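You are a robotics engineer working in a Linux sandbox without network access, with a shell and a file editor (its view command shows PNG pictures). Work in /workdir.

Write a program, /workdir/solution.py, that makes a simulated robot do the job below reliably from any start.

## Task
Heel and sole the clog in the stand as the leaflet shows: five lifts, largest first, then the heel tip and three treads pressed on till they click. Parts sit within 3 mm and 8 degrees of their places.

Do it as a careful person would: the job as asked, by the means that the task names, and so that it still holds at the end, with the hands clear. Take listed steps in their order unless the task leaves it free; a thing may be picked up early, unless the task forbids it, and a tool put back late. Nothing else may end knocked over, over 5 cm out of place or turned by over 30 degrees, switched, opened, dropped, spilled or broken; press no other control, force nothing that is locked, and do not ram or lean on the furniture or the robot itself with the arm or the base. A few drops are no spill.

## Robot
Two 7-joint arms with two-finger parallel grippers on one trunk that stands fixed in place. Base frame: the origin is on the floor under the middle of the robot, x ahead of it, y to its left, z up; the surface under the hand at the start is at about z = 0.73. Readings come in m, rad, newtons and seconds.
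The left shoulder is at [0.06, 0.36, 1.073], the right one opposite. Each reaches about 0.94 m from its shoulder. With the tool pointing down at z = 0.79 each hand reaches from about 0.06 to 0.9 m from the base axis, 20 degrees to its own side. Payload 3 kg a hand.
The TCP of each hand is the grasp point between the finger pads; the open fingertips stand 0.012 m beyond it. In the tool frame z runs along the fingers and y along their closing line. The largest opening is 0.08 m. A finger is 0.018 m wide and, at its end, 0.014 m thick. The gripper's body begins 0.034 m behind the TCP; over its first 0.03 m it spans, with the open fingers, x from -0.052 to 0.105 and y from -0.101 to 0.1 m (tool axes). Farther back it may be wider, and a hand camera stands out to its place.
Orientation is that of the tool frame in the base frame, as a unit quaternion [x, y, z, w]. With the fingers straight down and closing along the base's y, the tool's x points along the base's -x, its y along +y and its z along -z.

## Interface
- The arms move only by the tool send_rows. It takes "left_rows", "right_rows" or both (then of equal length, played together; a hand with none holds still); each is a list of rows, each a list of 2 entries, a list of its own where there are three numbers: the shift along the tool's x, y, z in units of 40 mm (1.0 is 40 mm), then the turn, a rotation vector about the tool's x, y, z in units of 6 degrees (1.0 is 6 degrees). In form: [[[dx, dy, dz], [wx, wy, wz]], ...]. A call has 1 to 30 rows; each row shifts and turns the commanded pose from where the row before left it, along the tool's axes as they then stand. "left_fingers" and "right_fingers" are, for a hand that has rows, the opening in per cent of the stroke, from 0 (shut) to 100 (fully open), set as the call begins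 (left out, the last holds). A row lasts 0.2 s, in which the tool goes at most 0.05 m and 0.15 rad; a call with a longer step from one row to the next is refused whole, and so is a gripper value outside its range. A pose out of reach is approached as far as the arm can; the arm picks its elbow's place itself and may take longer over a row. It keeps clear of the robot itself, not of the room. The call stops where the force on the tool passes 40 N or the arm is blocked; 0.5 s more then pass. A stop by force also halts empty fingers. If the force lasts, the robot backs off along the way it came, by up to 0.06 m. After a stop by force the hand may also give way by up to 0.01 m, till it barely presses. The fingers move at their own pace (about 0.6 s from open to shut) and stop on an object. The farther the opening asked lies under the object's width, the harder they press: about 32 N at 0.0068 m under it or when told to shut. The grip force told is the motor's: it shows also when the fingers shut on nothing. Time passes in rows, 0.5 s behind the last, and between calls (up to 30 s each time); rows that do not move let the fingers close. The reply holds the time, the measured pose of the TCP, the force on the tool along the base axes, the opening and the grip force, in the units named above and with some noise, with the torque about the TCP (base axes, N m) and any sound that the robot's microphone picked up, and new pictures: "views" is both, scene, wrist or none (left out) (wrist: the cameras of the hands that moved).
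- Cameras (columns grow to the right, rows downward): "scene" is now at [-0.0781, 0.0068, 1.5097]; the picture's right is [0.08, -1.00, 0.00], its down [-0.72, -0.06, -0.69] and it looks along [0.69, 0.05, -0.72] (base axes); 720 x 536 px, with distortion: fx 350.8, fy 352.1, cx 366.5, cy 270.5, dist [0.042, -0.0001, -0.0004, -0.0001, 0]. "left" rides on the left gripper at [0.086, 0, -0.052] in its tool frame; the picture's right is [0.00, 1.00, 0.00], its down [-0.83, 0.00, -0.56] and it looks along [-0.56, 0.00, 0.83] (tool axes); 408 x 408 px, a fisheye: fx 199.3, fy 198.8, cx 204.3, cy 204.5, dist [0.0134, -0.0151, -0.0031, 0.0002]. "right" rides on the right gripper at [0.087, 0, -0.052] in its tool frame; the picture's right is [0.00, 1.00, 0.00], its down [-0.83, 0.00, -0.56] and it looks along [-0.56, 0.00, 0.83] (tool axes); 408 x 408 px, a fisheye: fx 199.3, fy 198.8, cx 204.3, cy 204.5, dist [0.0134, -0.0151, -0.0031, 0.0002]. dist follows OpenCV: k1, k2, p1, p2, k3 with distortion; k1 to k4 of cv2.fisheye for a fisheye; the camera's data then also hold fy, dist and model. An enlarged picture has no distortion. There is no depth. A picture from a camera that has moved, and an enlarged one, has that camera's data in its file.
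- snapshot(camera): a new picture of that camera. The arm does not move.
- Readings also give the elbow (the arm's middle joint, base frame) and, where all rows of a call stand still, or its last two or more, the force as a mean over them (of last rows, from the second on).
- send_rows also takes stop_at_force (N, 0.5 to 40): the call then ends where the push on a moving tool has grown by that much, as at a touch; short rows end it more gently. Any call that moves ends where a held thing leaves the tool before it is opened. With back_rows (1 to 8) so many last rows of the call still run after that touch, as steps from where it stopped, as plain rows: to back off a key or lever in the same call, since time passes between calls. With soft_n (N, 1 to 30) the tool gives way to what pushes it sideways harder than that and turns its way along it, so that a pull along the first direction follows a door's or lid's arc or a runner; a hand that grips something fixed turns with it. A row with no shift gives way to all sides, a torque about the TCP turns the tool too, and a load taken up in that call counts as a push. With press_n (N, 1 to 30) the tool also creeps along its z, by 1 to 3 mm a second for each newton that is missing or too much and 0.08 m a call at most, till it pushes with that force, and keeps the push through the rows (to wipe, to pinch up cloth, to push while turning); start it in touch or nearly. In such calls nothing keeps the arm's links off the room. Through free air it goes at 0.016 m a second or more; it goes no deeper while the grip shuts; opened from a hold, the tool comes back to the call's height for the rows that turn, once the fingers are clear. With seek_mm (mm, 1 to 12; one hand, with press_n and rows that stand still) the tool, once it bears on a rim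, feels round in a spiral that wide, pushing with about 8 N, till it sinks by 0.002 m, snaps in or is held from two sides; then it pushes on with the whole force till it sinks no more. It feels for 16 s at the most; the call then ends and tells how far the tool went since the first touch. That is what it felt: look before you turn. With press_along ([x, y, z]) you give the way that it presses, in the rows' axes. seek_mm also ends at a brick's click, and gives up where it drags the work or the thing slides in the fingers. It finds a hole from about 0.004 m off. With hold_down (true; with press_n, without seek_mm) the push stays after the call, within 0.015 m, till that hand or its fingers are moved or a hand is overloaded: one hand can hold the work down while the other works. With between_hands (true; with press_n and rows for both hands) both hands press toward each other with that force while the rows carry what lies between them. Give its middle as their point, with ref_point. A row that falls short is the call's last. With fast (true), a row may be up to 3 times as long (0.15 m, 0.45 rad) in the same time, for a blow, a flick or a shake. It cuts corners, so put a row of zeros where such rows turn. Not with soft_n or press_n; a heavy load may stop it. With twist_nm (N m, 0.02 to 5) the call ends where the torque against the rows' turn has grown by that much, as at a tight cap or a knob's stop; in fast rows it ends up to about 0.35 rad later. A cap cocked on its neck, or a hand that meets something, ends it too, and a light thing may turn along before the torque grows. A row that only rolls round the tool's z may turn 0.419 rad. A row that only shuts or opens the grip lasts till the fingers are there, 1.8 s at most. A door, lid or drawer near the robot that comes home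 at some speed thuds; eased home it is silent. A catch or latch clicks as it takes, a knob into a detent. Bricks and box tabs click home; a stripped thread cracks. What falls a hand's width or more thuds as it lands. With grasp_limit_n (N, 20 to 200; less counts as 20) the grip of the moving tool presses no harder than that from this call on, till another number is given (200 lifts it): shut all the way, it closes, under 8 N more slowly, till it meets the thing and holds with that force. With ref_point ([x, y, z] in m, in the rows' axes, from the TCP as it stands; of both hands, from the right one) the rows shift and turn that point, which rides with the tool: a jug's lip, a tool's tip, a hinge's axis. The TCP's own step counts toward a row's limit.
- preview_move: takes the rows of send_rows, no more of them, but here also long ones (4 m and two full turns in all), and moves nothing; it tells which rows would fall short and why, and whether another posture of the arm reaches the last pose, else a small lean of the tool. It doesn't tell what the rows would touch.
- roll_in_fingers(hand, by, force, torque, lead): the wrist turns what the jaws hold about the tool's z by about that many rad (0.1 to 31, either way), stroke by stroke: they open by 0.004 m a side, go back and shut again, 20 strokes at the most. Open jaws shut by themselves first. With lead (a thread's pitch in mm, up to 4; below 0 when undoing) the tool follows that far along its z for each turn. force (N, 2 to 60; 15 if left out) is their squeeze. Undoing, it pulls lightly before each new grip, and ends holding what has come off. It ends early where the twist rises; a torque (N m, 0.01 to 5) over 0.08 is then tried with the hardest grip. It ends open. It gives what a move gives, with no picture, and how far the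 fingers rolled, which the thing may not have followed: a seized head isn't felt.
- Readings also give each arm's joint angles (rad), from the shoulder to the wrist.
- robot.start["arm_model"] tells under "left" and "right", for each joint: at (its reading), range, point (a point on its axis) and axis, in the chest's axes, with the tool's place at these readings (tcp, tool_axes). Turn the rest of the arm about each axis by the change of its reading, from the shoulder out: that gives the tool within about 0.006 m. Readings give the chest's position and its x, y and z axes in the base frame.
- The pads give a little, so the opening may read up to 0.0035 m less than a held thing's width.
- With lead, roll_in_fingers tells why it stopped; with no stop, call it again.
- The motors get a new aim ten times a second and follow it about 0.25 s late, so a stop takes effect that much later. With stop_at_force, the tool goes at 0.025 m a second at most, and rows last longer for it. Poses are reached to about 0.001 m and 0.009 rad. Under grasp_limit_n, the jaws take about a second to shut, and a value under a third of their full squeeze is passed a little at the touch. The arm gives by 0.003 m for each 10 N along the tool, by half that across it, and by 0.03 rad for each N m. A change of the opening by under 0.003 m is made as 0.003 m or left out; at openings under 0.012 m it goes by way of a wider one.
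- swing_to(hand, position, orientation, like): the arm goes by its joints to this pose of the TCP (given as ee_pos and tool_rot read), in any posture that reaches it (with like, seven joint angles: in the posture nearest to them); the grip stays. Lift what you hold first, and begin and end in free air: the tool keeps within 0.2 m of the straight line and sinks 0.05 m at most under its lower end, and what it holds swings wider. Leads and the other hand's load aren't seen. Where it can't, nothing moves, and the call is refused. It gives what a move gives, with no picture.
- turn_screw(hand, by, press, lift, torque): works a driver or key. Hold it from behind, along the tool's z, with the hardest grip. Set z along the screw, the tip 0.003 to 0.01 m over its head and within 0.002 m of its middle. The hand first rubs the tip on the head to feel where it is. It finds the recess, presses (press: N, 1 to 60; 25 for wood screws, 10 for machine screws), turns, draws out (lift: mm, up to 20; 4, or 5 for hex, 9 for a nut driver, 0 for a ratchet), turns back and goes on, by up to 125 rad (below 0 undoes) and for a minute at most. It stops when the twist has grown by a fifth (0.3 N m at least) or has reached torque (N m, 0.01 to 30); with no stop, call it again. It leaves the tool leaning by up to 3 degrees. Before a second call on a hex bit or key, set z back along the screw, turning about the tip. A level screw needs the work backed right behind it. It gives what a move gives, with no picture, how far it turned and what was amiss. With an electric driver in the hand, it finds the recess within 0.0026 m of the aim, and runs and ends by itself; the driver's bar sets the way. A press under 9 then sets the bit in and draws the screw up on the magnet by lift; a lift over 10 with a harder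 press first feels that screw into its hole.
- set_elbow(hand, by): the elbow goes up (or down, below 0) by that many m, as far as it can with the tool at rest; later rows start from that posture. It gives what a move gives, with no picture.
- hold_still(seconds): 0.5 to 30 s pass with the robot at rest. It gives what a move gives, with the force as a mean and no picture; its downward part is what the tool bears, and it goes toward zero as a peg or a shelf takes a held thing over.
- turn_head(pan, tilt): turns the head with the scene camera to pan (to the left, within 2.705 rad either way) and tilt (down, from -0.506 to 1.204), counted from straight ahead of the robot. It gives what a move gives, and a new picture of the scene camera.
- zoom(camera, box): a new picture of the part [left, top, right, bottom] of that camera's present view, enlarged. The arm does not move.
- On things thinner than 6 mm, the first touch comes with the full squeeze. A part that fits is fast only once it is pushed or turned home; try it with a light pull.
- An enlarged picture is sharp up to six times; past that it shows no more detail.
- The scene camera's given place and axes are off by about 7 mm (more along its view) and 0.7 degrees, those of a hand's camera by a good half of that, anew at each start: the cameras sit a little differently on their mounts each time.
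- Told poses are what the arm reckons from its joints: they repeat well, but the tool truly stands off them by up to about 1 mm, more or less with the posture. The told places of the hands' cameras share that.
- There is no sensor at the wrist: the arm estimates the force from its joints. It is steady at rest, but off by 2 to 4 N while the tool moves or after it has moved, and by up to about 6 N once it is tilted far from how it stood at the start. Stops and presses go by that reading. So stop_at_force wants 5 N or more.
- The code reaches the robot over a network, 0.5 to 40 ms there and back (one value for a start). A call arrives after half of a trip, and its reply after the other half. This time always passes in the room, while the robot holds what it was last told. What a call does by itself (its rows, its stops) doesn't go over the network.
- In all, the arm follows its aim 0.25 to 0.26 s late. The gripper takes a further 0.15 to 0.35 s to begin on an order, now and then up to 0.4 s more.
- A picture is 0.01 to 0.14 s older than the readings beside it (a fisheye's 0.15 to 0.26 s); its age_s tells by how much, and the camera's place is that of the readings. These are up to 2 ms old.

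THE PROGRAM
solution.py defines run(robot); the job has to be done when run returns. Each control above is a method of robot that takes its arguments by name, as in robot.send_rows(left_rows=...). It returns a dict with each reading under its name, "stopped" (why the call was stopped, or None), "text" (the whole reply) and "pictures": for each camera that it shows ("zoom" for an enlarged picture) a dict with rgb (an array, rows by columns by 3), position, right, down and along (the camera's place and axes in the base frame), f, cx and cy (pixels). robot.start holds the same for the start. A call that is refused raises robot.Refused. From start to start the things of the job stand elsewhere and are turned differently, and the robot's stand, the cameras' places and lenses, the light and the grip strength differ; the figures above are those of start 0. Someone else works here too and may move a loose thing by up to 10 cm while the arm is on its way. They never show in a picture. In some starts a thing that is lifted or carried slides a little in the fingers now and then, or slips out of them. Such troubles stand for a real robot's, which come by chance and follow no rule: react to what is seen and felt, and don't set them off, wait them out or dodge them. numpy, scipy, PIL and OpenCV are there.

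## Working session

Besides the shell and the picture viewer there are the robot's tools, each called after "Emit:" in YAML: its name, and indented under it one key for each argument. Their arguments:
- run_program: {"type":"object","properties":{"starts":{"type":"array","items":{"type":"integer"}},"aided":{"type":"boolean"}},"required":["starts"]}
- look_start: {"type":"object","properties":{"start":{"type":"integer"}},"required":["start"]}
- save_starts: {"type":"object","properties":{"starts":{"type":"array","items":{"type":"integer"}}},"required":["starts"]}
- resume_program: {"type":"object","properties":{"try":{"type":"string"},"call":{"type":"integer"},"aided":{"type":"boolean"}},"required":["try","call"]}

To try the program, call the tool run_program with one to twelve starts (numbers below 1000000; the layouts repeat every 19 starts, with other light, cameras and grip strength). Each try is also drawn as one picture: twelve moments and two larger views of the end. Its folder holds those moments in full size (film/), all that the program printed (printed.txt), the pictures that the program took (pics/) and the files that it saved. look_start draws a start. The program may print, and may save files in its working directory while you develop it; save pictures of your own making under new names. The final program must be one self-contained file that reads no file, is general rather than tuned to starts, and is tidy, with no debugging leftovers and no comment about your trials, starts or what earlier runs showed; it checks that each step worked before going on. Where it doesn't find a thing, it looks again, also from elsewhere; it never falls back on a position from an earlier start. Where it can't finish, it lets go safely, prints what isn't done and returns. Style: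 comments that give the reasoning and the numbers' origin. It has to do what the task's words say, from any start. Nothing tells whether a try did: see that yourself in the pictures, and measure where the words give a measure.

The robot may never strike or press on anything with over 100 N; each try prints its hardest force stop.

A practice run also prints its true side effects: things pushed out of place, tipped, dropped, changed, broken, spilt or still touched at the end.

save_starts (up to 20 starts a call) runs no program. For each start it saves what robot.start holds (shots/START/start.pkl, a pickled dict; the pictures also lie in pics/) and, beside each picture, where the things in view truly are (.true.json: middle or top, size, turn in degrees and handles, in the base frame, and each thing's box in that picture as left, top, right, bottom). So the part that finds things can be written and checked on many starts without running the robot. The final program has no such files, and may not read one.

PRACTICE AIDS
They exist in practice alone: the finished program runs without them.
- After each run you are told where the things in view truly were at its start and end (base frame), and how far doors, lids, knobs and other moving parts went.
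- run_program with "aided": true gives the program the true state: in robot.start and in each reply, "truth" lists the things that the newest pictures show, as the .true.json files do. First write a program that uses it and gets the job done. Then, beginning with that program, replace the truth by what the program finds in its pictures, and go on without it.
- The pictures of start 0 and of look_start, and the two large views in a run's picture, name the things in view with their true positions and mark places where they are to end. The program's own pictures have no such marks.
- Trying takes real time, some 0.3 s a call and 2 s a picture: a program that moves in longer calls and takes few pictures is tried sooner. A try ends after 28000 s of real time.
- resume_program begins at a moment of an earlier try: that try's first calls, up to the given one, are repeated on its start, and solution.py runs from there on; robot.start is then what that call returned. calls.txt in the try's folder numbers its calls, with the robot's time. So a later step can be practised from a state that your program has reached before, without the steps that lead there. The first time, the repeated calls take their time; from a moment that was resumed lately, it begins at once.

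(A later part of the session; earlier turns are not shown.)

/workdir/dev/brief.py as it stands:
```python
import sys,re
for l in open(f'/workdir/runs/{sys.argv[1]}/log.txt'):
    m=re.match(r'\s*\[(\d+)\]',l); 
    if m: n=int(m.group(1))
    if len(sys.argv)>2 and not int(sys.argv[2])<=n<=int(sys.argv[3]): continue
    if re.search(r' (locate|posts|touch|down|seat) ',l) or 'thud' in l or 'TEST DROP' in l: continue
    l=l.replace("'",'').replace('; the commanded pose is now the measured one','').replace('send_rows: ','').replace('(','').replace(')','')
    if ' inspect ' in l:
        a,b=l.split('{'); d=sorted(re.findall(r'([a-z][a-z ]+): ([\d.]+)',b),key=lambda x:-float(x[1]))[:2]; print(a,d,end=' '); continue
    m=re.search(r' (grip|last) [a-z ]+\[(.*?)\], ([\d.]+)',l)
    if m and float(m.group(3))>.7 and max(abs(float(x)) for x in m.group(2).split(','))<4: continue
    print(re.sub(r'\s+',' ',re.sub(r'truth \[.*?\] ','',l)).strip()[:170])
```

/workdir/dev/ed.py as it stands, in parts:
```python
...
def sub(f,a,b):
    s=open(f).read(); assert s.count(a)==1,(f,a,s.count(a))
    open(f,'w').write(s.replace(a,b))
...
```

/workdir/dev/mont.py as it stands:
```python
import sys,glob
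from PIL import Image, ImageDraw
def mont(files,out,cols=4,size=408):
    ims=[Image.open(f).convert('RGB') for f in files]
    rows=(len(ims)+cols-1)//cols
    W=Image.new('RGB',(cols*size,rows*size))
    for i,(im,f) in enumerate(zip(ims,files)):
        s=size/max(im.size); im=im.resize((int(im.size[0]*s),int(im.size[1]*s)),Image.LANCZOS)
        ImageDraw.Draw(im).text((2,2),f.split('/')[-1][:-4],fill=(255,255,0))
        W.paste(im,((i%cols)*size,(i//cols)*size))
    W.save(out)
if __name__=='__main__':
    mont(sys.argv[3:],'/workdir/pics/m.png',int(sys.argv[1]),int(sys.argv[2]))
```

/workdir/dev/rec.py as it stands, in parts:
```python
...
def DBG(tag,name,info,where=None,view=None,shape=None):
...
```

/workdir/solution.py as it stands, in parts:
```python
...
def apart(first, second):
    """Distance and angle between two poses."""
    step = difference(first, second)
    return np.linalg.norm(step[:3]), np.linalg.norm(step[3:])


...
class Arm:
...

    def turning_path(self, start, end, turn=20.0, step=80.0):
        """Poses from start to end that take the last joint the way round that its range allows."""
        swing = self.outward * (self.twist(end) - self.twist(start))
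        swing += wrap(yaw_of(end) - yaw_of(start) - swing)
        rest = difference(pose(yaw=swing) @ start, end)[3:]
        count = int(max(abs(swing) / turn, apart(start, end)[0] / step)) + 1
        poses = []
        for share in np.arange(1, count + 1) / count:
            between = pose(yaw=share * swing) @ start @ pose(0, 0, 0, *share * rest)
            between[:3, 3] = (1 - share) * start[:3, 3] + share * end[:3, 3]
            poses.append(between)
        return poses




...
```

```bash
cd /workdir && cat dev/build.sh dev/rec.py dev/lib.py dev/res.py dev/x3.py dev/prep.py dev/batch.py dev/ed.py
```

```text
#!/bin/bash
# usage: dev/build.sh [final | extra files...]
cd /workdir
if [ "$1" = final ]; then cat src/*.py > solution.py; else cat src/*.py "$@" dev/rec.py > solution.py; fi
python3 -m py_compile solution.py && wc -l solution.py


# ---- development wrapper: records every call --------------------------------------------------
import pickle as _pickle, cv2 as _cv2
class _Rec:
    def __init__(s, robot):
        s._r = robot; s.Refused = robot.Refused; s._f = open('rec.pkl', 'wb'); s.start = robot.start; s.n = 0
        s._put('start', {}, robot.start)
    def _put(s, name, kw, rep):
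        rep = dict(rep)
        if rep.get('pictures'):
            rep['pictures'] = {k: dict(p, rgb=_cv2.imencode('.png', p['rgb'], [_cv2.IMWRITE_PNG_COMPRESSION, 1])[1]) for k, p in rep['pictures'].items()}
        _pickle.dump((name, kw, rep), s._f); s._f.flush()
    def __getattr__(s, name):
        def call(**kw):
            rep = s.last = getattr(s._r, name)(**kw); s._put(name, kw, rep); s.n += 1
            if rep.get('stopped') or rep.get('heard'): _log('   [%d] %s: stopped=%s heard=%s' % (s.n, name, (rep.get('stopped') or '')[:110], rep.get('heard')))
            return rep
        return call
_run = run
def run(robot):
    global REC
    REC = _Rec(robot)
    _run(REC)

def DBG(tag,name,info,where=None,view=None,shape=None):
    np.set_printoptions(precision=2,suppress=True,linewidth=200)
    _log('[%d] %s %s %s'%(REC.n,tag,name,str(info).replace('array','').replace('np.float64','')))
    if view is not None:
        with open('dbg.pkl','ab') as f: _pickle.dump(dict(n=REC.n,tag=tag,name=name,where=where,camera=view.camera,tool=view.tool,opening=view.opening,side=view.arm.side,mount=view.arm.mount),f)
        im=np.ascontiguousarray(view.lens['rgb'][:,:,::-1]); pts=apply(where,shape.contour(apply(inverse(where),view.eye),view.scale(where[:3,3])>3)[0])
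        for u,v in view.project(pts[view.sees(pts,())]): cv2.circle(im,(int(round(u*16)),int(round(v*16))),14,(255,0,255),-1,cv2.LINE_AA,4)
        cv2.imwrite('d%03d_%s.jpg'%(REC.n,tag),im)

def SQ(part,grip,arm):
    w=arm.tool@inverse(grip); v=arm.look_at(apply(w,part.solid.corners),7)
    DBG('shut',part.name,arm.opening,v.tool@inverse(grip),v,part)

def _log(t):
    with open('log.txt','a') as f: f.write(t+'\n')
_print=print
def print(*a):
    t=' '.join(map(str,a)); _log('PRINT '+t)
    if 'ot done' in t: _print(t)

_insp=Cobbler.inspect
def _i(k,near):
    f=_insp(k,near)
    for t in (REC.last.get('truth') or []):
        if t['name'].replace(' heel lift',' lift').replace('black ','')==k.wanted.name:
            _log('      truth %s rel %s tilt %s'%(np.round(1000*np.array(t['centre'])),apply(inverse(k.bench.clog),1000*np.array(t['centre'])).round(),t.get('tilt')))
    return f
Cobbler.inspect=_i
import glob, pickle, json, time, sys
import numpy as np, cv2
np.set_printoptions(precision=2, suppress=True, linewidth=170)
exec(compile(''.join(open(f).read() for f in sorted(glob.glob('/workdir/src/*.py'))), 'src', 'exec'))
def DBG(*a): pass
def load(run):
    f=open(f'/workdir/runs/{run}/rec.pkl','rb'); out=[]
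    while True:
        try: n,kw,rep=pickle.load(f)
        except EOFError: break
        for p in (rep.get('pictures') or {}).values(): p['rgb']=cv2.imdecode(p['rgb'],1)
        out.append((n,kw,rep))
    return out
class FakeRobot:
    def __init__(s,start): s.start=start
def replay(run):
    """returns arms, list of (index, view), truth"""
    calls=load(run); r=FakeRobot(calls[0][2]); arms={s:Arm(r,s) for s in('left','right')}; views=[]
    for i,(n,kw,rep) in enumerate(calls):
        if 'left_ee_pos' in rep:
            for a in arms.values(): a.reading=rep
        for k,p in (rep.get('pictures') or {}).items():
            cam=kw.get('camera',k)
            v=View(p,arms.get(cam)); v.i=i; v.kind=k; v.cam=cam; views.append(v)
    return arms,views,calls
NAMES={'largest heel lift':'largest lift','large heel lift':'large lift','medium heel lift':'medium lift','small heel lift':'small lift','smallest heel lift':'smallest lift','black heel tip':'heel tip'}
def truth(start): return json.load(open('/workdir/dev/truth.json'))[str(start%19)]
def true_clog(T):
    for k,dx,dy in (('unfinished wooden clog',0,0),('iron shoe stand',0,0),('teal work mat',55,0),('finished wooden clog',127,-225)):
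        if k in T: t=T[k]; c=t['centre']; return pose(1000*c[0]-dx,1000*c[1]-dy,736,yaw=t['yaw'])
def true_part(T,p):
    t=T[p.name]; c=1000*np.array(t['centre']); return pose(c[0],c[1],c[2]-5,yaw=t['yaw'])@pose(*-p.middle)
def draw(view,items,scale=2,crop=None):
    im=np.ascontiguousarray(view.lens['rgb'][:,:,::-1]); im=cv2.resize(im,None,fx=scale,fy=scale,interpolation=cv2.INTER_CUBIC)
    for it in items:
        if len(it)==3:
            shape,where,col=it
            pts,_=shape.contour(apply(inverse(where),view.eye),view.scale(where[:3,3])>3); pts=apply(where,pts)
        else: pts,col=it
        ok=view.sees(pts,())
        for u,v in (view.project(pts[ok])+0.5)*scale-0.5: cv2.circle(im,(int(round(u*16)),int(round(v*16))),12,col,-1,cv2.LINE_AA,4)
    return im
def sheet(ims,cols,size,out='/workdir/pics/m.png'):
    rows=(len(ims)+cols-1)//cols; W=np.zeros((rows*size,cols*size,3),np.uint8)
    for i,im in enumerate(ims):
        s=size/max(im.shape[:2]); im=cv2.resize(im,None,fx=s,fy=s,interpolation=cv2.INTER_AREA)[:size,:size]
        W[i//cols*size:i//cols*size+im.shape[0],i%cols*size:i%cols*size+im.shape[1]]=im
    cv2.imwrite(out,W)
def calibrated(s):
    arms,views,calls=replay(f'010_start{s}'); T=truth(s); c=true_clog(T); clogs={}
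    for side,a in arms.items():
        vs=[v for v in views[3:] if v.cam==side]; wide=[v for v in vs if v.kind!='zoom']
        find_pads(a,wide)
        clogs[side],ag=calibrate(a,wide,c,())
    return arms,views[3:],clogs,T
def surveyed(s,parts=True):
    arms,views,calls=replay(f'010_start{s}'); T=truth(s)
    b=Bench(); b.mat=find_mat(views[0])
    wide={k:[v for v in views[3:] if v.kind!='zoom' and v.cam==k] for k in arms}
    for k,a in arms.items(): find_pads(a,wide[k])
    b.find_clog(arms['left'],wide['left']); calibrate(arms['right'],wide['right'],b.clog,())
    allv=wide['left']+wide['right']
    b.mat,ag=fit(MAT,at_height(find_mat(allv[0]),b.clog[2,3]),allv,(20,20,.05,.02,.02,5),b.blockers(),(25,12,6,3,2))
    b.find_sample([wide['left'][0],wide['right'][0]],allv)
    for v in allv: b.note_bare(v)
    if parts: b.find_parts(allv,b.mat[:3,3],1000)
    else: b.spots=[{p:(b.rest(p,true_part(T,p)),.8)} for p in PARTS]
    return arms,allv,b,T
def relief_image(r):
    return cv2.applyColorMap(np.clip((r.grown[2.5]-725)*2,0,255).astype(np.uint8),cv2.COLORMAP_JET)[::-1,::-1]
def recal(run,start,upto=29):
    arms,views,calls=replay(run); T=truth(start); c=true_clog(T)
    for side in ('left','right','left'):
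        a=arms[side]; vs=[v for v in views[3:] if v.cam==side and v.i<upto and v.kind!='zoom']
        if np.allclose(a.mount,a.told_mount): find_pads(a,vs)
        c,ag=calibrate(a,vs,c,())
    return arms,{v.i:v for v in views},calls,c
def wire(solid,where,n=25):
    h=ConvexHull(solid.corners); out=[]
    for i,(s,nb) in enumerate(zip(h.simplices,h.neighbors)):
        for k in range(3):
            if nb[k]>i and h.equations[i,:3]@h.equations[nb[k],:3]<0.98:
                a,b=[h.points[s[j]] for j in range(3) if j!=k]; out.append(np.linspace(a,b,int(np.linalg.norm(a-b)/1.5)+2))
    return apply(where,np.concatenate(out))
class _A: pass
BYNAME={p.name:p for p in PARTS}
def dbg(run,want=lambda d:True):
    """debug entries with their views"""
    f=open(f'/workdir/runs/{run}/dbg.pkl','rb'); ds=[]
    while True:
        try: ds.append(pickle.load(f))
        except EOFError: break
    ds=[d for d in ds if want(d)]; need={d['n'] for d in ds}
    f=open(f'/workdir/runs/{run}/rec.pkl','rb'); i=0; pics={}
    while True:
        try: n,kw,rep=pickle.load(f)
        except EOFError: break
        if i in need:
            p=list(rep['pictures'].values())[0]; p['rgb']=cv2.imdecode(p['rgb'],1); pics[i]=(p,rep.get('truth'))
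        i+=1
    for d in ds:
        p,t=pics[d['n']]; a=_A(); a.mount=d['mount']; a.told_mount=np.eye(4); a.tool=d['tool']; a.opening=d['opening']; a.side=d['side']
        v=View(p,a); v.tool=d['tool']; v.blockers=hand_blockers(v.tool,v.opening); d['view']=v; d['run']=run; d['part']=BYNAME.get(d['name'])
        d['truth']={NAMES.get(x['name'],x['name']):x for x in t or []}
    return ds
def bench_of(run):
    """the bench as the survey of this run left it"""
    import os
    f=open(f'/workdir/runs/{run}/rec.pkl','rb'); calls=[]
    while sum(n=='snapshot' for n,_,_ in calls)<10:
        n,kw,rep=pickle.load(f)
        for p in (rep.get('pictures') or {}).values(): p['rgb']=cv2.imdecode(p['rgb'],1)
        calls.append((n,kw,rep))
    r=FakeRobot(calls[0][2]); arms={s:Arm(r,s) for s in('left','right')}; wide={'left':[],'right':[]}; b=Bench()
    for n,kw,rep in calls:
        if 'left_ee_pos' in rep:
            for a in arms.values(): a.reading=rep
        if n=='turn_head': b.mat=find_mat(View(rep['pictures']['scene']))
        if n=='snapshot': wide[kw['camera']].append(View(rep['pictures'][kw['camera']],arms[kw['camera']]))
    cache=f'/tmp/bench_{run}.pkl'
    if os.path.exists(cache):
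        d,m=pickle.load(open(cache,'rb')); b.__dict__.update(d); b.spots=[{BYNAME[k]:v for k,v in s.items()} for s in b.spots]
        for k in arms: arms[k].mount=m[k]
    else:
        for k,a in arms.items(): find_pads(a,wide[k])
        b.find_clog(arms['left'],wide['left'])
        for k in('right','left'): b.clog,_=calibrate(arms[k],wide[k],b.clog,())
        b.chart(wide['left'][:1]+wide['right'][:1],wide['left']+wide['right'])
        pickle.dump((dict(b.__dict__,spots=[{k.name:v for k,v in s.items()} for s in b.spots]),{k:a.mount for k,a in arms.items()}),open(cache,'wb'))
    return b,arms,wide['left']+wide['right'],calls[0][2]
def drops(s):
    ds=dbg(f'019_start{s}',lambda d:d['tag'] in('wide','mid','close'))
    for name,g in itertools.groupby(ds,key=lambda d:d['name']):
        g=list(g); T=[d['truth'][name] for d in g if name in d['truth']][-1]
        yield BYNAME[name],T,{t:[d['view'] for d in g if d['tag']==t] for t in('wide','mid','close')}
SAMPLES={int(k):pose(*(1000*np.array(T['finished wooden clog']['centre'][:2])),736,yaw=T['finished wooden clog']['yaw']) for k,T in json.load(open('/workdir/dev/truth.json')).items() if 'finished wooden clog' in T}
def inspections(runs):
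    for f in sorted(sum((glob.glob(f'/workdir/runs/{r}/dbg.pkl') for r in runs),[])):
        run=f.split('/')[-2]; s=int(run.split('start')[1]); T=truth(s); c=true_clog(T)
        for d in dbg(run,lambda d:d['tag']=='inspect'):
            b=Bench(); b.clog=c; b.mat=pose(*(c[:3,3]+[55,0,0])); v=d['view']
            b.mounted=[] if run.startswith('019') else PARTS[:PARTS.index(d['part'])]
            near=pose(*d['where'][:3,3]); true=None; b.sample=SAMPLES[s%19] if s%19 in SAMPLES else None
            for p in b.unmounted:
                if p.name in d['truth'] and np.linalg.norm(1000*np.array(d['truth'][p.name]['centre'])-near[:3,3])<14: true=p
            yield run,d,b,near,true


# ---- dev: go on from a moment of an earlier try
def _resumed(robot,run,mounted):
    import pickle
    now=robot.start; st=pickle.load(open(f'/workdir/runs/{run}/rec.pkl','rb'))[2]
    for p in st['pictures'].values(): p['rgb']=cv2.imdecode(p['rgb'],1)
    robot.start=st; k=Cobbler(robot); now=robot.hold_still(seconds=0.5)
    d,m=pickle.load(open(f'/workdir/runs/{run}/bench.pkl','rb')); b=k.bench; by={p.name:p for p in PARTS}
    b.__dict__.update(d); b.spots=[{by[n]:v for n,v in s.items()} for s in b.spots]
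    for p,w in b.loose.items():
        if PARTS.index(p)<=mounted: b.confirm({p:(w,1.)}); b.forget(w)
    b.mounted=PARTS[:mounted]; k.surveyed=True
    for a in k.arms: a.reading=now; a.aim=a.tool; a.mount=m[a.side]
    k.arm=max(k.arms,key=lambda a:a.tool[0,3])
    return k
def run(robot):
    k=_resumed(robot,'023_start20',3); a=k.arm
    DBG('j','',np.round(a.joints,2))
    k.park(); DBG('j','',np.round(a.joints,2))
import sys,shutil; sys.path.insert(0,'/workdir/dev')
from lib import *
for run in sys.argv[1:]: bench_of(run); shutil.copy(f'/tmp/bench_{run}.pkl',f'/workdir/runs/{run}/bench.pkl')
import sys,glob,re
for f in sorted(glob.glob(f'/workdir/runs/{sys.argv[1]}_start*/log.txt'),key=lambda f:int(re.search(r'start(\d+)',f)[1])):
    L=open(f).read().split('\n'); s=int(re.search(r'start(\d+)',f)[1])
    print('==',s,'layout',s%19,'snaps',sum('heard=snap' in l for l in L),'setdowns',sum('setdown' in l for l in L),'inspects',sum('] inspect' in l for l in L),'' if any('PRINT Done' in l for l in L) else 'NOT DONE')
    n=''
    for l in L:
        m=re.match(r' *(\[\d+\])',l); n=m[1] if m else n
        if l.startswith('PRINT') and 'Done' not in l or re.search('pressed|seek',l): print('   ',n,re.sub(r'stopped in row.*?: |; the commanded.*|; trying again|PRINT ','',l)[:150])
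V='/workdir/src/c_vision.py'; J='/workdir/src/f_job.py'; A='/workdir/src/d_arm.py'; B='/workdir/src/e_bench.py'; S='/workdir/src/b_shapes.py'; G='/workdir/src/a_geometry.py'
def sub(f,a,b):
    s=open(f).read(); assert s.count(a)==1,(f,a,s.count(a))
    open(f,'w').write(s.replace(a,b))
def between(f,a,b,new):
    s=open(f).read(); assert s.count(a)==1,(f,a,s.count(a)); i=s.index(a); j=s.index(b,i+1) if b else len(s)
    open(f,'w').write(s[:i]+new+s[j:])
```

```bash
cd /workdir && python dev/brief.py 023_start26 255 330 2>&1 | cut -c1-220 | head -60; ls runs/023_start26 | head -80 | tr '\n' ' '
```

```text
[259] grip heel tip [-0.63, 2.32, 0.48, 3.32, -0.1 , 14.59], 1.0, 41.9
[259] setdown heel tip [570. , -70. , 730.81], 0, 0.0
[260] stopped=stopped in row 9 right hand: the held thing left the tool heard=None
PRINT heel tip: stopped in row 9 right hand: the held thing left the tool; trying again
[261] LOST [658. -82. 890.]
[300] inspect heel tip  [('heel tip', '0.42'), ('toe plate', '0.31')] rel [-55. -20. 63.] tilt 97
[302] inspect heel tip  [('front tread', '0.55'), ('heel tip', '0.42')] rel [-55. -20. 63.] tilt 97
[304] inspect heel tip  [('heel tip', '0.7'), ('ball tread', '0.37')] rel [-55. -20. 63.] tilt 97
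[305] plan heel tip right, cost, 6, yaw, 0, tilt, 10, 49, 0, [ 6.2, 0. , 15.9]
[309] last heel tip [-0.52, 0.65, 0.28, 0.02, -0.58, -7.18], 0.2
PRINT heel tip: it has moved; trying again
[322] inspect heel tip  [('heel tip', '0.74'), ('toe plate', '0.5')] rel [-55. -20. 63.] tilt 97
[323] plan heel tip right, cost, 10, yaw, 0, tilt, 10, 65, 8, [ 6.2, 0. , 15.9]
[327] last heel tip [-2.64, 0.8 , -1.68, -0.76, 1.72, -0.87], 0.15
PRINT heel tip: it has moved; trying again
bench.pkl calls.txt d029_inspect.jpg d034_last.jpg d040_grip.jpg d042_grip.jpg d043_posts.jpg d045_grip.jpg d051_seat.jpg d053_inspect.jpg d058_last.jpg d064_grip.jpg d066_grip.jpg d067_posts.jpg d069_grip.jpg d078_seat.jpg d080_inspect.jpg d085_last.jpg d091_grip.jpg d093_grip.jpg d094_posts.jpg d096_grip.jpg d103_seat.jpg d106_inspect.jpg d128_last.jpg d134_grip.jpg d142_inspect.jpg d147_last.jpg d153_grip.jpg d155_grip.jpg d156_posts.jpg d158_grip.jpg d167_inspect.jpg d172_last.jpg d178_grip.jpg d180_grip.jpg d181_posts.jpg d183_grip.jpg d192_inspect.jpg d200_last.jpg d206_grip.jpg d208_grip.jpg d209_posts.jpg d211_grip.jpg d217_seat.jpg d219_inspect.jpg d224_last.jpg d230_grip.jpg d232_grip.jpg d233_posts.jpg d235_grip.jpg d244_seat.jpg d248_inspect.jpg d253_last.jpg d259_grip.jpg d300_inspect.jpg d302_inspect.jpg d304_inspect.jpg d309_last.jpg d322_inspect.jpg d327_last.jpg d340_inspect.jpg d346_last.jpg d361_inspect.jpg d367_last.jpg d383_inspect.jpg d388_last.jpg d403_inspect.jpg d412_last.jpg d427_inspect.jpg d438_last.jpg d453_inspect.jpg d469_last.jpg d484_inspect.jpg d499_last.jpg d515_inspect.jpg d535_last.jpg d550_inspect.jpg d574_last.jpg d589_inspect.jpg 
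```

```bash
cd /workdir && cat > dev/build.sh <<'E'
#!/bin/bash
# usage: dev/build.sh [final | extra files...]
cd /workdir
if [ "$1" = final ]; then cat src/*.py | grep -v 'DBG(' > solution.py; else cat src/*.py "$@" dev/rec.py > solution.py; fi
python3 -m py_compile solution.py && wc -l solution.py
E
python - <<'E'
import sys; sys.path.insert(0,'dev')
from ed import *
sub(A,'''    def turning_path(self, start, end, turn=20.0, step=80.0):''','''    def turning_path(self, start, end):''')
sub(A,'''count = int(max(abs(swing) / turn, apart(start, end)[0] / step)) + 1''','''count = int(max(abs(swing) / 20, apart(start, end)[0] / 80)) + 1''')
E
dev/build.sh final && python -m pyflakes solution.py 2>&1 | head; dev/build.sh; df -h /workdir | tail -1
```

```text
1840 solution.py
python3.13: No module named pyflakes
1907 solution.py
/dev/vda        252G  4.0G   78G   5% /
```

Emit:
run_program:
  starts: [39,40,41,42,43,44,46,47,48,53]
  aided: true

```text
start 39: the program ran to its end; ended at 759 s after 352 calls; force stops 0; side effects: none; picture: runs/025_start39/film.png
truly, at the start (base frame, m): largest heel lift middle [0.768, -0.061, 0.741], turned -97.0 degrees; large heel lift middle [0.844, 0.18, 0.741], turned -163.0 degrees; medium heel lift middle [0.661, 0.057, 0.741], turned -174.0 degrees; small heel lift middle [0.846, -0.083, 0.741], turned -94.0 degrees; smallest heel lift middle [0.631, 0.2, 0.741], turned 40.0 degrees; black heel tip middle [0.792, -0.167, 0.741], turned 70.0 degrees; ball tread middle [0.537, -0.363, 0.735], turned -131.0 degrees; front tread middle [0.651, -0.488, 0.74], turned -130.0 degrees; toe plate middle [0.678, -0.361, 0.741], turned -174.0 degrees; unfinished wooden clog middle [0.675, -0.12, 0.792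], turned -90.0 degrees; finished wooden clog middle [0.802, -0.345, 0.778], turned -90.0 degrees; iron shoe stand middle [0.675, -0.12, 0.774], turned -90.0 degrees; teal work mat middle [0.73, -0.12, 0.733], turned -90.0 degrees
truly, at the end (base frame, m): largest heel lift middle [0.676, -0.03, 0.781], turned -90.0 degrees; large heel lift middle [0.676, -0.031, 0.791], turned -90.0 degrees; medium heel lift middle [0.676, -0.032, 0.801], turned -90.0 degrees; small heel lift middle [0.676, -0.032, 0.811], turned -90.0 degrees; smallest heel lift middle [0.676, -0.034, 0.821], turned -90.0 degrees; black heel tip middle [0.676, -0.035, 0.832], turned -90.0 degrees; ball tread middle [0.676, -0.148, 0.831], turned -90.0 degrees; front tread middle [0.676, -0.182, 0.831], turned -90.0 degrees; toe plate middle [0.677, -0.216, 0.831], turned -90.0 degrees

start 40: the program ran to its end; ended at 662 s after 303 calls; force stops 0; side effects: none; picture: runs/025_start40/film.png
truly, at the start (base frame, m): largest heel lift middle [0.71, 0.073, 0.741], turned -82.0 degrees; large heel lift middle [0.572, 0.253, 0.739], turned 3.0 degrees; medium heel lift middle [0.62, 0.071, 0.741], turned -85.0 degrees; small heel lift middle [0.736, -0.07, 0.741], turned 7.0 degrees; smallest heel lift middle [0.539, 0.116, 0.739], turned 131.0 degrees; black heel tip middle [0.779, -0.182, 0.741], turned -114.0 degrees; ball tread middle [0.645, -0.499, 0.739], turned 135.0 degrees; front tread middle [0.472, -0.414, 0.735], turned -165.0 degrees; toe plate middle [0.561, -0.43, 0.741], turned -141.0 degrees; unfinished wooden clog middle [0.625, -0.12, 0.792], turned -90.0 degrees; iron shoe stand middle [0.625, -0.12, 0.774], turned -90.0 degrees; teal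 work mat middle [0.68, -0.12, 0.733], turned -90.0 degrees; finished wooden clog middle [0.752, -0.345, 0.778], turned -90.0 degrees
truly, at the end (base frame, m): largest heel lift middle [0.626, -0.029, 0.781], turned -90.0 degrees; large heel lift middle [0.626, -0.03, 0.791], turned -90.0 degrees; medium heel lift middle [0.626, -0.031, 0.801], turned -90.0 degrees; small heel lift middle [0.626, -0.032, 0.811], turned -91.0 degrees; smallest heel lift middle [0.626, -0.033, 0.821], turned -91.0 degrees; black heel tip middle [0.626, -0.034, 0.832], turned -90.0 degrees; ball tread middle [0.626, -0.148, 0.831], turned -90.0 degrees; front tread middle [0.626, -0.182, 0.831], turned -90.0 degrees; toe plate middle [0.626, -0.216, 0.831], turned -90.0 degrees

start 41: the program ran to its end; ended at 798 s after 350 calls; force stops 0; side effects: none; picture: runs/025_start41/film.png
truly, at the start (base frame, m): largest heel lift middle [0.774, 0.149, 0.741], turned -96.0 degrees; large heel lift middle [0.843, 0.348, 0.741], turned -54.0 degrees; medium heel lift middle [0.62, 0.319, 0.741], turned -55.0 degrees; small heel lift middle [0.784, -0.008, 0.741], turned 43.0 degrees; smallest heel lift middle [0.714, 0.295, 0.741], turned 176.0 degrees; black heel tip middle [0.84, 0.123, 0.741], turned 91.0 degrees; ball tread middle [0.468, -0.097, 0.735], turned -127.0 degrees; front tread middle [0.551, -0.354, 0.735], turned -2.0 degrees; toe plate middle [0.689, -0.269, 0.741], turned -39.0 degrees; finished wooden clog middle [0.802, -0.195, 0.778], turned -90.0 degrees; unfinished wooden clog middle [0.675, 0.03, 0.792], turned -90.0 degrees
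truly, at the end (base frame, m): largest heel lift middle [0.675, 0.122, 0.781], turned -89.0 degrees; large heel lift middle [0.675, 0.121, 0.791], turned -89.0 degrees; medium heel lift middle [0.675, 0.12, 0.801], turned -89.0 degrees; small heel lift middle [0.675, 0.118, 0.811], turned -89.0 degrees; smallest heel lift middle [0.674, 0.117, 0.821], turned -89.0 degrees; black heel tip middle [0.675, 0.116, 0.832], turned -91.0 degrees; ball tread middle [0.676, 0.003, 0.831], turned -89.0 degrees; front tread middle [0.676, -0.031, 0.831], turned -90.0 degrees; toe plate middle [0.677, -0.065, 0.831], turned -90.0 degrees

start 42: the program ran to its end; ended at 735 s after 327 calls; force stops 0; side effects: none; picture: runs/025_start42/film.png
truly, at the start (base frame, m): largest heel lift middle [0.66, 0.173, 0.741], turned -82.0 degrees; large heel lift middle [0.498, 0.291, 0.741], turned 122.0 degrees; medium heel lift middle [0.511, 0.2, 0.741], turned 67.0 degrees; small heel lift middle [0.734, 0.138, 0.741], turned 169.0 degrees; smallest heel lift middle [0.76, 0.269, 0.741], turned -3.0 degrees; black heel tip middle [0.716, -0.065, 0.741], turned -12.0 degrees; ball tread middle [0.541, -0.298, 0.741], turned 95.0 degrees; front tread middle [0.549, -0.458, 0.735], turned 62.0 degrees; toe plate middle [0.51, -0.204, 0.741], turned 117.0 degrees; unfinished wooden clog middle [0.575, -0.02, 0.792], turned -90.0 degrees; iron shoe stand middle [0.575, -0.02, 0.774], turned -90.0 degrees; finished wooden clog middle [0.702, -0.245, 0.778], turned -90.0 degrees; teal work mat middle [0.63, -0.02, 0.733], turned -90.0 degrees
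truly, at the end (base frame, m): largest heel lift middle [0.575, 0.07, 0.781], turned -90.0 degrees; large heel lift middle [0.576, 0.07, 0.791], turned -90.0 degrees; medium heel lift middle [0.576, 0.068, 0.801], turned -90.0 degrees; small heel lift middle [0.575, 0.068, 0.811], turned -90.0 degrees; smallest heel lift middle [0.575, 0.066, 0.821], turned -90.0 degrees; black heel tip middle [0.576, 0.066, 0.832], turned -90.0 degrees; ball tread middle [0.576, -0.048, 0.831], turned -90.0 degrees; front tread middle [0.576, -0.082, 0.831], turned -90.0 degrees; toe plate middle [0.576, -0.116, 0.831], turned -90.0 degrees; green shorts middle [0.746, 0.512, 0.763], its own corners (two of the hem, then the upper outer ends) [[0.7, 0.523, 0.731], [0.709, 0.394, 0.731], [0.814, 0.394, 0.736], [0.839, 0.543, 0.732]], the middle of its top edge [0.766, 0.437, 0.731], 18% lying open

start 43: the program ran to its end; ended at 672 s after 309 calls; force stops 0; side effects: none; picture: runs/025_start43/film.png
truly, at the start (base frame, m): largest heel lift middle [0.778, 0.133, 0.741], turned 124.0 degrees; large heel lift middle [0.634, 0.277, 0.741], turned -125.0 degrees; medium heel lift middle [0.62, 0.121, 0.741], turned -85.0 degrees; small heel lift middle [0.736, 0.019, 0.741], turned 119.0 degrees; smallest heel lift middle [0.791, 0.268, 0.741], turned -102.0 degrees; black heel tip middle [0.754, -0.073, 0.741], turned -23.0 degrees; ball tread middle [0.539, -0.517, 0.735], turned 92.0 degrees; front tread middle [0.664, -0.27, 0.741], turned 171.0 degrees; toe plate middle [0.584, -0.321, 0.741], turned 27.0 degrees; unfinished wooden clog middle [0.625, -0.07, 0.792], turned -90.0 degrees; finished wooden clog middle [0.752, -0.295, 0.778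], turned -90.0 degrees; iron shoe stand middle [0.625, -0.07, 0.774], turned -90.0 degrees; teal work mat middle [0.68, -0.07, 0.733], turned -90.0 degrees; green shorts middle [0.796, 0.463, 0.763], its own corners (two of the hem, then the upper outer ends) [[0.75, 0.473, 0.731], [0.759, 0.344, 0.731], [0.863, 0.345, 0.736], [0.889, 0.493, 0.732]], the middle of its top edge [0.816, 0.387, 0.731], 18% lying open
truly, at the end (base frame, m): largest heel lift middle [0.626, 0.021, 0.781], turned -90.0 degrees; large heel lift middle [0.626, 0.02, 0.791], turned -90.0 degrees; medium heel lift middle [0.625, 0.019, 0.801], turned -90.0 degrees; small heel lift middle [0.626, 0.018, 0.811], turned -89.0 degrees; smallest heel lift middle [0.626, 0.017, 0.821], turned -89.0 degrees; black heel tip middle [0.626, 0.016, 0.832], turned -90.0 degrees; ball tread middle [0.626, -0.098, 0.831], turned -90.0 degrees; front tread middle [0.627, -0.132, 0.831], turned -90.0 degrees; toe plate middle [0.627, -0.166, 0.831], turned -90.0 degrees

start 44: the program ran to its end; ended at 745 s after 338 calls; force stops 0; side effects: none; picture: runs/025_start44/film.png
truly, at the start (base frame, m): largest heel lift middle [0.765, 0.079, 0.741], turned 98.0 degrees; large heel lift middle [0.641, 0.263, 0.741], turned -74.0 degrees; medium heel lift middle [0.59, 0.065, 0.739], turned -177.0 degrees; small heel lift middle [0.842, 0.115, 0.741], turned -84.0 degrees; smallest heel lift middle [0.74, 0.24, 0.741], turned 89.0 degrees; black heel tip middle [0.843, 0.039, 0.741], turned 164.0 degrees; ball tread middle [0.586, -0.402, 0.739], turned 15.0 degrees; front tread middle [0.628, -0.297, 0.741], turned -10.0 degrees; toe plate middle [0.665, -0.504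, 0.735], turned -71.0 degrees; unfinished wooden clog middle [0.675, -0.07, 0.792], turned -90.0 degrees; finished wooden clog middle [0.802, -0.295, 0.778], turned -90.0 degrees; iron shoe stand middle [0.675, -0.07, 0.774], turned -90.0 degrees
truly, at the end (base frame, m): largest heel lift middle [0.676, 0.02, 0.781], turned -90.0 degrees; large heel lift middle [0.677, 0.019, 0.791], turned -90.0 degrees; medium heel lift middle [0.676, 0.017, 0.801], turned -90.0 degrees; small heel lift middle [0.676, 0.017, 0.811], turned -90.0 degrees; smallest heel lift middle [0.676, 0.015, 0.821], turned -90.0 degrees; black heel tip middle [0.676, 0.015, 0.832], turned -90.0 degrees; ball tread middle [0.676, -0.099, 0.831], turned -90.0 degrees; front tread middle [0.676, -0.133, 0.831], turned -90.0 degrees; toe plate middle [0.676, -0.167, 0.831], turned -90.0 degrees

start 46: the program ran to its end; ended at 771 s after 348 calls; force stops 0; side effects: none; picture: runs/025_start46/film.png
truly, at the start (base frame, m): largest heel lift middle [0.715, 0.258, 0.741], turned -61.0 degrees; large heel lift middle [0.559, 0.417, 0.741], turned -146.0 degrees; medium heel lift middle [0.586, 0.334, 0.741], turned 12.0 degrees; small heel lift middle [0.678, 0.035, 0.741], turned 30.0 degrees; smallest heel lift middle [0.74, 0.391, 0.741], turned -158.0 degrees; black heel tip middle [0.738, 0.155, 0.741], turned -46.0 degrees; ball tread middle [0.453, -0.034, 0.735], turned 168.0 degrees; front tread middle [0.394, -0.166, 0.735], turned -143.0 degrees; toe plate middle [0.562, -0.284, 0.74], turned -21.0 degrees; unfinished wooden clog middle [0.575, 0.08, 0.792], turned -90.0 degrees; iron shoe stand middle [0.575, 0.08, 0.774], turned -90.0 degrees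; finished wooden clog middle [0.702, -0.145, 0.778], turned -90.0 degrees; teal work mat middle [0.63, 0.08, 0.733], turned -90.0 degrees
truly, at the end (base frame, m): largest heel lift middle [0.576, 0.17, 0.781], turned -90.0 degrees; large heel lift middle [0.576, 0.169, 0.791], turned -90.0 degrees; medium heel lift middle [0.576, 0.168, 0.801], turned -90.0 degrees; small heel lift middle [0.576, 0.167, 0.811], turned -91.0 degrees; smallest heel lift middle [0.577, 0.167, 0.821], turned -90.0 degrees; black heel tip middle [0.576, 0.165, 0.832], turned -90.0 degrees; ball tread middle [0.576, 0.052, 0.831], turned -90.0 degrees; front tread middle [0.576, 0.018, 0.831], turned -90.0 degrees; toe plate middle [0.576, -0.016, 0.831], turned -91.0 degrees

start 47: the program ran to its end; ended at 833 s after 344 calls; force stops 0; side effects: none; picture: runs/025_start47/film.png
truly, at the start (base frame, m): largest heel lift middle [0.66, 0.223, 0.741], turned -82.0 degrees; large heel lift middle [0.578, 0.35, 0.741], turned 49.0 degrees; medium heel lift middle [0.487, 0.23, 0.739], turned 130.0 degrees; small heel lift middle [0.724, 0.147, 0.741], turned 1.0 degrees; smallest heel lift middle [0.698, 0.345, 0.741], turned 127.0 degrees; black heel tip middle [0.666, 0.056, 0.741], turned -59.0 degrees; ball tread middle [0.569, -0.158, 0.741], turned -145.0 degrees; front tread middle [0.496, -0.34, 0.739], turned 115.0 degrees; toe plate middle [0.437, -0.259, 0.735], turned 51.0 degrees; finished wooden clog middle [0.702, -0.195, 0.778], turned -90.0 degrees; unfinished wooden clog middle [0.575, 0.03, 0.792], turned -90.0 degrees; iron shoe stand middle [0.575, 0.03, 0.774], turned -90.0 degrees; teal work mat middle [0.63, 0.03, 0.733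], turned -90.0 degrees
truly, at the end (base frame, m): largest heel lift middle [0.576, 0.119, 0.781], turned -90.0 degrees; large heel lift middle [0.575, 0.119, 0.791], turned -90.0 degrees; medium heel lift middle [0.575, 0.118, 0.801], turned -90.0 degrees; small heel lift middle [0.575, 0.117, 0.811], turned -90.0 degrees; smallest heel lift middle [0.575, 0.115, 0.821], turned -90.0 degrees; black heel tip middle [0.575, 0.115, 0.832], turned -90.0 degrees; ball tread middle [0.576, 0.001, 0.831], turned -90.0 degrees; front tread middle [0.576, -0.033, 0.831], turned -90.0 degrees; toe plate middle [0.576, -0.067, 0.831], turned -89.0 degrees; green shorts middle [0.746, 0.562, 0.763], its own corners (two of the hem, then the upper outer ends) [[0.701, 0.573, 0.731], [0.709, 0.444, 0.731], [0.814, 0.444, 0.736], [0.839, 0.593, 0.732]], the middle of its top edge [0.766, 0.487, 0.731], 18% lying open

start 48: the program ran to its end; ended at 913 s after 390 calls; force stops 0; side effects: none; picture: runs/025_start48/film.png
truly, at the start (base frame, m): largest heel lift middle [0.652, 0.237, 0.741], turned 166.0 degrees; large heel lift middle [0.587, 0.376, 0.741], turned -164.0 degrees; medium heel lift middle [0.506, 0.212, 0.741], turned -98.0 degrees; small heel lift middle [0.735, 0.252, 0.741], turned -155.0 degrees; smallest heel lift middle [0.702, 0.331, 0.741], turned 93.0 degrees; black heel tip middle [0.694, 0.02, 0.741], turned -74.0 degrees; ball tread middle [0.585, -0.284, 0.741], turned 22.0 degrees; front tread middle [0.61, -0.158, 0.741], turned 49.0 degrees; toe plate middle [0.497, -0.33, 0.74], turned 29.0 degrees; unfinished wooden clog middle [0.575, 0.03, 0.792], turned -90.0 degrees; iron shoe stand middle [0.575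, 0.03, 0.774], turned -90.0 degrees; teal work mat middle [0.63, 0.03, 0.733], turned -90.0 degrees; finished wooden clog middle [0.702, -0.195, 0.778], turned -90.0 degrees
truly, at the end (base frame, m): largest heel lift middle [0.576, 0.121, 0.781], turned -90.0 degrees; large heel lift middle [0.576, 0.119, 0.791], turned -90.0 degrees; medium heel lift middle [0.576, 0.118, 0.801], turned -90.0 degrees; small heel lift middle [0.576, 0.117, 0.811], turned -90.0 degrees; smallest heel lift middle [0.576, 0.116, 0.821], turned -90.0 degrees; black heel tip middle [0.576, 0.115, 0.832], turned -90.0 degrees; ball tread middle [0.576, 0.002, 0.831], turned -90.0 degrees; front tread middle [0.576, -0.032, 0.831], turned -90.0 degrees; toe plate middle [0.576, -0.066, 0.831], turned -90.0 degrees; green shorts middle [0.746, 0.562, 0.763], its own corners (two of the hem, then the upper outer ends) [[0.701, 0.573, 0.731], [0.709, 0.444, 0.731], [0.814, 0.444, 0.736], [0.839, 0.593, 0.732]], the middle of its top edge [0.766, 0.487, 0.731], 18% lying open

start 53: the program ran to its end; ended at 757 s after 332 calls; force stops 0; side effects: none; picture: runs/025_start53/film.png
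truly, at the start (base frame, m): largest heel lift middle [0.662, 0.138, 0.741], turned -82.0 degrees; large heel lift middle [0.504, 0.264, 0.741], turned 39.0 degrees; medium heel lift middle [0.49, 0.073, 0.739], turned -2.0 degrees; small heel lift middle [0.695, 0.008, 0.741], turned -29.0 degrees; smallest heel lift middle [0.71, 0.255, 0.741], turned 57.0 degrees; black heel tip middle [0.733, -0.101, 0.741], turned 36.0 degrees; ball tread middle [0.404, -0.171, 0.735], turned 16.0 degrees; front tread middle [0.485, -0.417, 0.739], turned -126.0 degrees; toe plate middle [0.601, -0.318, 0.741], turned 169.0 degrees; unfinished wooden clog middle [0.575, -0.07, 0.792], turned -90.0 degrees; iron shoe stand middle [0.575, -0.07, 0.774], turned -90.0 degrees; finished wooden clog middle [0.702, -0.295, 0.778], turned -90.0 degrees; teal work mat middle [0.63, -0.07, 0.733], turned -90.0 degrees
truly, at the end (base frame, m): largest heel lift middle [0.576, 0.022, 0.781], turned -90.0 degrees; large heel lift middle [0.576, 0.021, 0.791], turned -90.0 degrees; medium heel lift middle [0.576, 0.019, 0.801], turned -90.0 degrees; small heel lift middle [0.576, 0.018, 0.811], turned -90.0 degrees; smallest heel lift middle [0.576, 0.018, 0.821], turned -91.0 degrees; black heel tip middle [0.576, 0.016, 0.832], turned -90.0 degrees; ball tread middle [0.576, -0.097, 0.831], turned -90.0 degrees; front tread middle [0.577, -0.131, 0.831], turned -90.0 degrees; toe plate middle [0.577, -0.165, 0.831], turned -90.0 degrees; green shorts middle [0.746, 0.463, 0.763], its own corners (two of the hem, then the upper outer ends) [[0.7, 0.473, 0.731], [0.709, 0.344, 0.731], [0.813, 0.345, 0.736], [0.839, 0.493, 0.732]], the middle of its top edge [0.766, 0.387, 0.731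], 18% lying open; finished wooden clog middle [0.702, -0.295, 0.778], turned -90.0 degrees
```

```bash
cd /workdir && python dev/batch.py 025
```

```text
== 39 layout 1 snaps 4 setdowns 4 inspects 13 
== 40 layout 2 snaps 4 setdowns 1 inspects 11 
    [211] toe plate: the held thing left the tool
== 41 layout 3 snaps 4 setdowns 1 inspects 12 
    [66] large lift: the held thing left the tool
    [194] smallest lift: the held thing left the tool
    [253] heel tip: it sits on top of its posts
    [263] [263] seek heel tip (([-3.14, -1.93, -2.57, -0.51,  0.18, -0.79]), 'time: 627.9\nleft_ee_pos: [0.6734, 0.116, 0.8483]\nleft_tool_rot: [0.995, -0.007, 
== 42 layout 4 snaps 4 setdowns 3 inspects 12 
== 43 layout 5 snaps 4 setdowns 2 inspects 11 
== 44 layout 6 snaps 4 setdowns 2 inspects 11 
== 46 layout 8 snaps 4 setdowns 3 inspects 13 
    [232] toe plate: it has moved
== 47 layout 9 snaps 4 setdowns 0 inspects 12 
    [92] medium lift: the held thing left the tool
    [117] medium lift: the held thing left the tool
    [143] medium lift: the held thing left the tool
== 48 layout 10 snaps 4 setdowns 4 inspects 16 
    [134] smallest lift: it has moved
    [228] toe plate: it has moved
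== 53 layout 15 snaps 4 setdowns 2 inspects 12 
    [237] toe plate: the held thing left the tool
```

```bash
cd /workdir && python dev/brief.py 025_start41 228 275 2>&1 | cut -c1-200; ls runs/025_start41 | grep "d2[3-7]" | tr '\n' ' '
```

```text
[231] inspect heel tip  [('heel tip', '1.0'), ('front tread', '0.38')] rel [-95. 164. 5.] tilt 0
[234] plan heel tip left, cost, 19, yaw, 90, tilt, 10, 56, 0, [ 3.5, 1.8, 15.9]
[253] stopped=stopped in row 7 left hand: the force on the tool changed by as much as was asked; the commanded pose now li heard=None
PRINT heel tip: it sits on top of its posts; trying again
[262] stopped=stopped in row 7 left hand: the force on the tool changed by as much as was asked; the commanded pose now li heard=None
[263] seek heel tip [-3.14, -1.93, -2.57, -0.51, 0.18, -0.79], time: 627.9\nleft_ee_pos: [0.6734, 0.116, 0.8483]\nleft_tool_rot: [0.995, -0.007, -0.099, -0.002]\nleft_ft_
[264] stopped= heard=snap
[272] inspect toe plate  [('toe plate', '0.86'), ('ball tread', '0.41')] rel [297. 16. 4.] tilt 0
[275] plan toe plate right, cost, 4, yaw, -90, tilt, 0, 41, 0, [-0. , 0. , 15.3]
d231_inspect.jpg d236_last.jpg d242_grip.jpg d245_grip.jpg d246_posts.jpg d248_grip.jpg d257_grip.jpg d258_posts.jpg d260_grip.jpg d268_seat.jpg d272_inspect.jpg d277_last.jpg 
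```

```bash
cd /workdir && sed -n '/^\[231\]/,/^\[272\]/p' runs/025_start41/log.txt | cut -c1-170; cd runs/025_start41 && python ../../dev/mont.py 3 420 d242_grip.jpg d245_grip.jpg d246_posts.jpg d248_grip.jpg d258_posts.jpg d260_grip.jpg
```

```text
[231] inspect heel tip {'heel tip': (1.0), 'toe plate': (0.3), 'ball tread': (0.37), 'front tread': (0.38)}
      truth [840. 123. 741.] rel [-95. 164.   5.] tilt 0
[234] plan heel tip ('left', 'cost', 19, 'yaw', 90, 'tilt', 10, 56, 0, ([ 3.5,  1.8, 15.9]))
[236] last heel tip (([ 0.84, -1.3 , -0.87, -1.22,  0.36,  0.01]), 0.93)
[242] grip heel tip (([ 0.87, -0.74, -2.59,  1.86, -0.27, -0.3 ]), (0.92), 42.0)
[245] grip heel tip (([-0.03,  0.13,  0.03, -0.08,  0.05, -0.13]), (0.94), 42.0)
[246] posts heel tip (([-0.01, -0.84, -0.05, -0.01, -0.01, -0.14]), 0.9)
[248] grip heel tip (([ 0.17,  1.3 ,  0.7 ,  1.06, -0.59,  1.72]), (0.94), 43.7)
   [253] send_rows: stopped=stopped in row 7 (left hand): the force on the tool changed by as much as was asked; the commanded pose now li heard=None
[253] touch heel tip (([-1.55, -0.36, -6.61, -0.16,  0.06,  0.01]), (6.0), False)
PRINT heel tip: it sits on top of its posts; trying again
[257] grip heel tip (([-0.11, -0.6 , -0.27, -0.71,  0.42, -1.21]), (0.94), 43.7)
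[258] posts heel tip (([-0.12, -0.09,  0.01, -0.01,  0.  , -0.13]), 0.89)
[260] grip heel tip (([ 0.12,  0.71,  0.37,  0.71, -0.44,  1.22]), (0.94), 43.7)
   [262] send_rows: stopped=stopped in row 7 (left hand): the force on the tool changed by as much as was asked; the commanded pose now li heard=None
[262] touch heel tip (([-1.13,  0.07, -6.06,  0.24, -0.17, -0.17]), (6.0), False)
[263] seek heel tip (([-3.14, -1.93, -2.57, -0.51,  0.18, -0.79]), 'time: 627.9\nleft_ee_pos: [0.6734, 0.116, 0.8483]\nleft_tool_rot: [0.995, -0.007, -0.099, -0.002]\nlef
   [264] send_rows: stopped= heard=snap
[264] down heel tip (([-0.49, -1.47, -0.67, -0.51,  0.52, -0.79]), True, [5.1, -4.3, 19.9])
[268] seat heel tip (([-1.26, -0.78,  1.  , -0.19,  0.05, -0.43]), 0.96)
[268] locate toe plate 
[272] inspect toe plate {'toe plate': (0.86), 'ball tread': (0.41), 'front tread': (0.35)}
```

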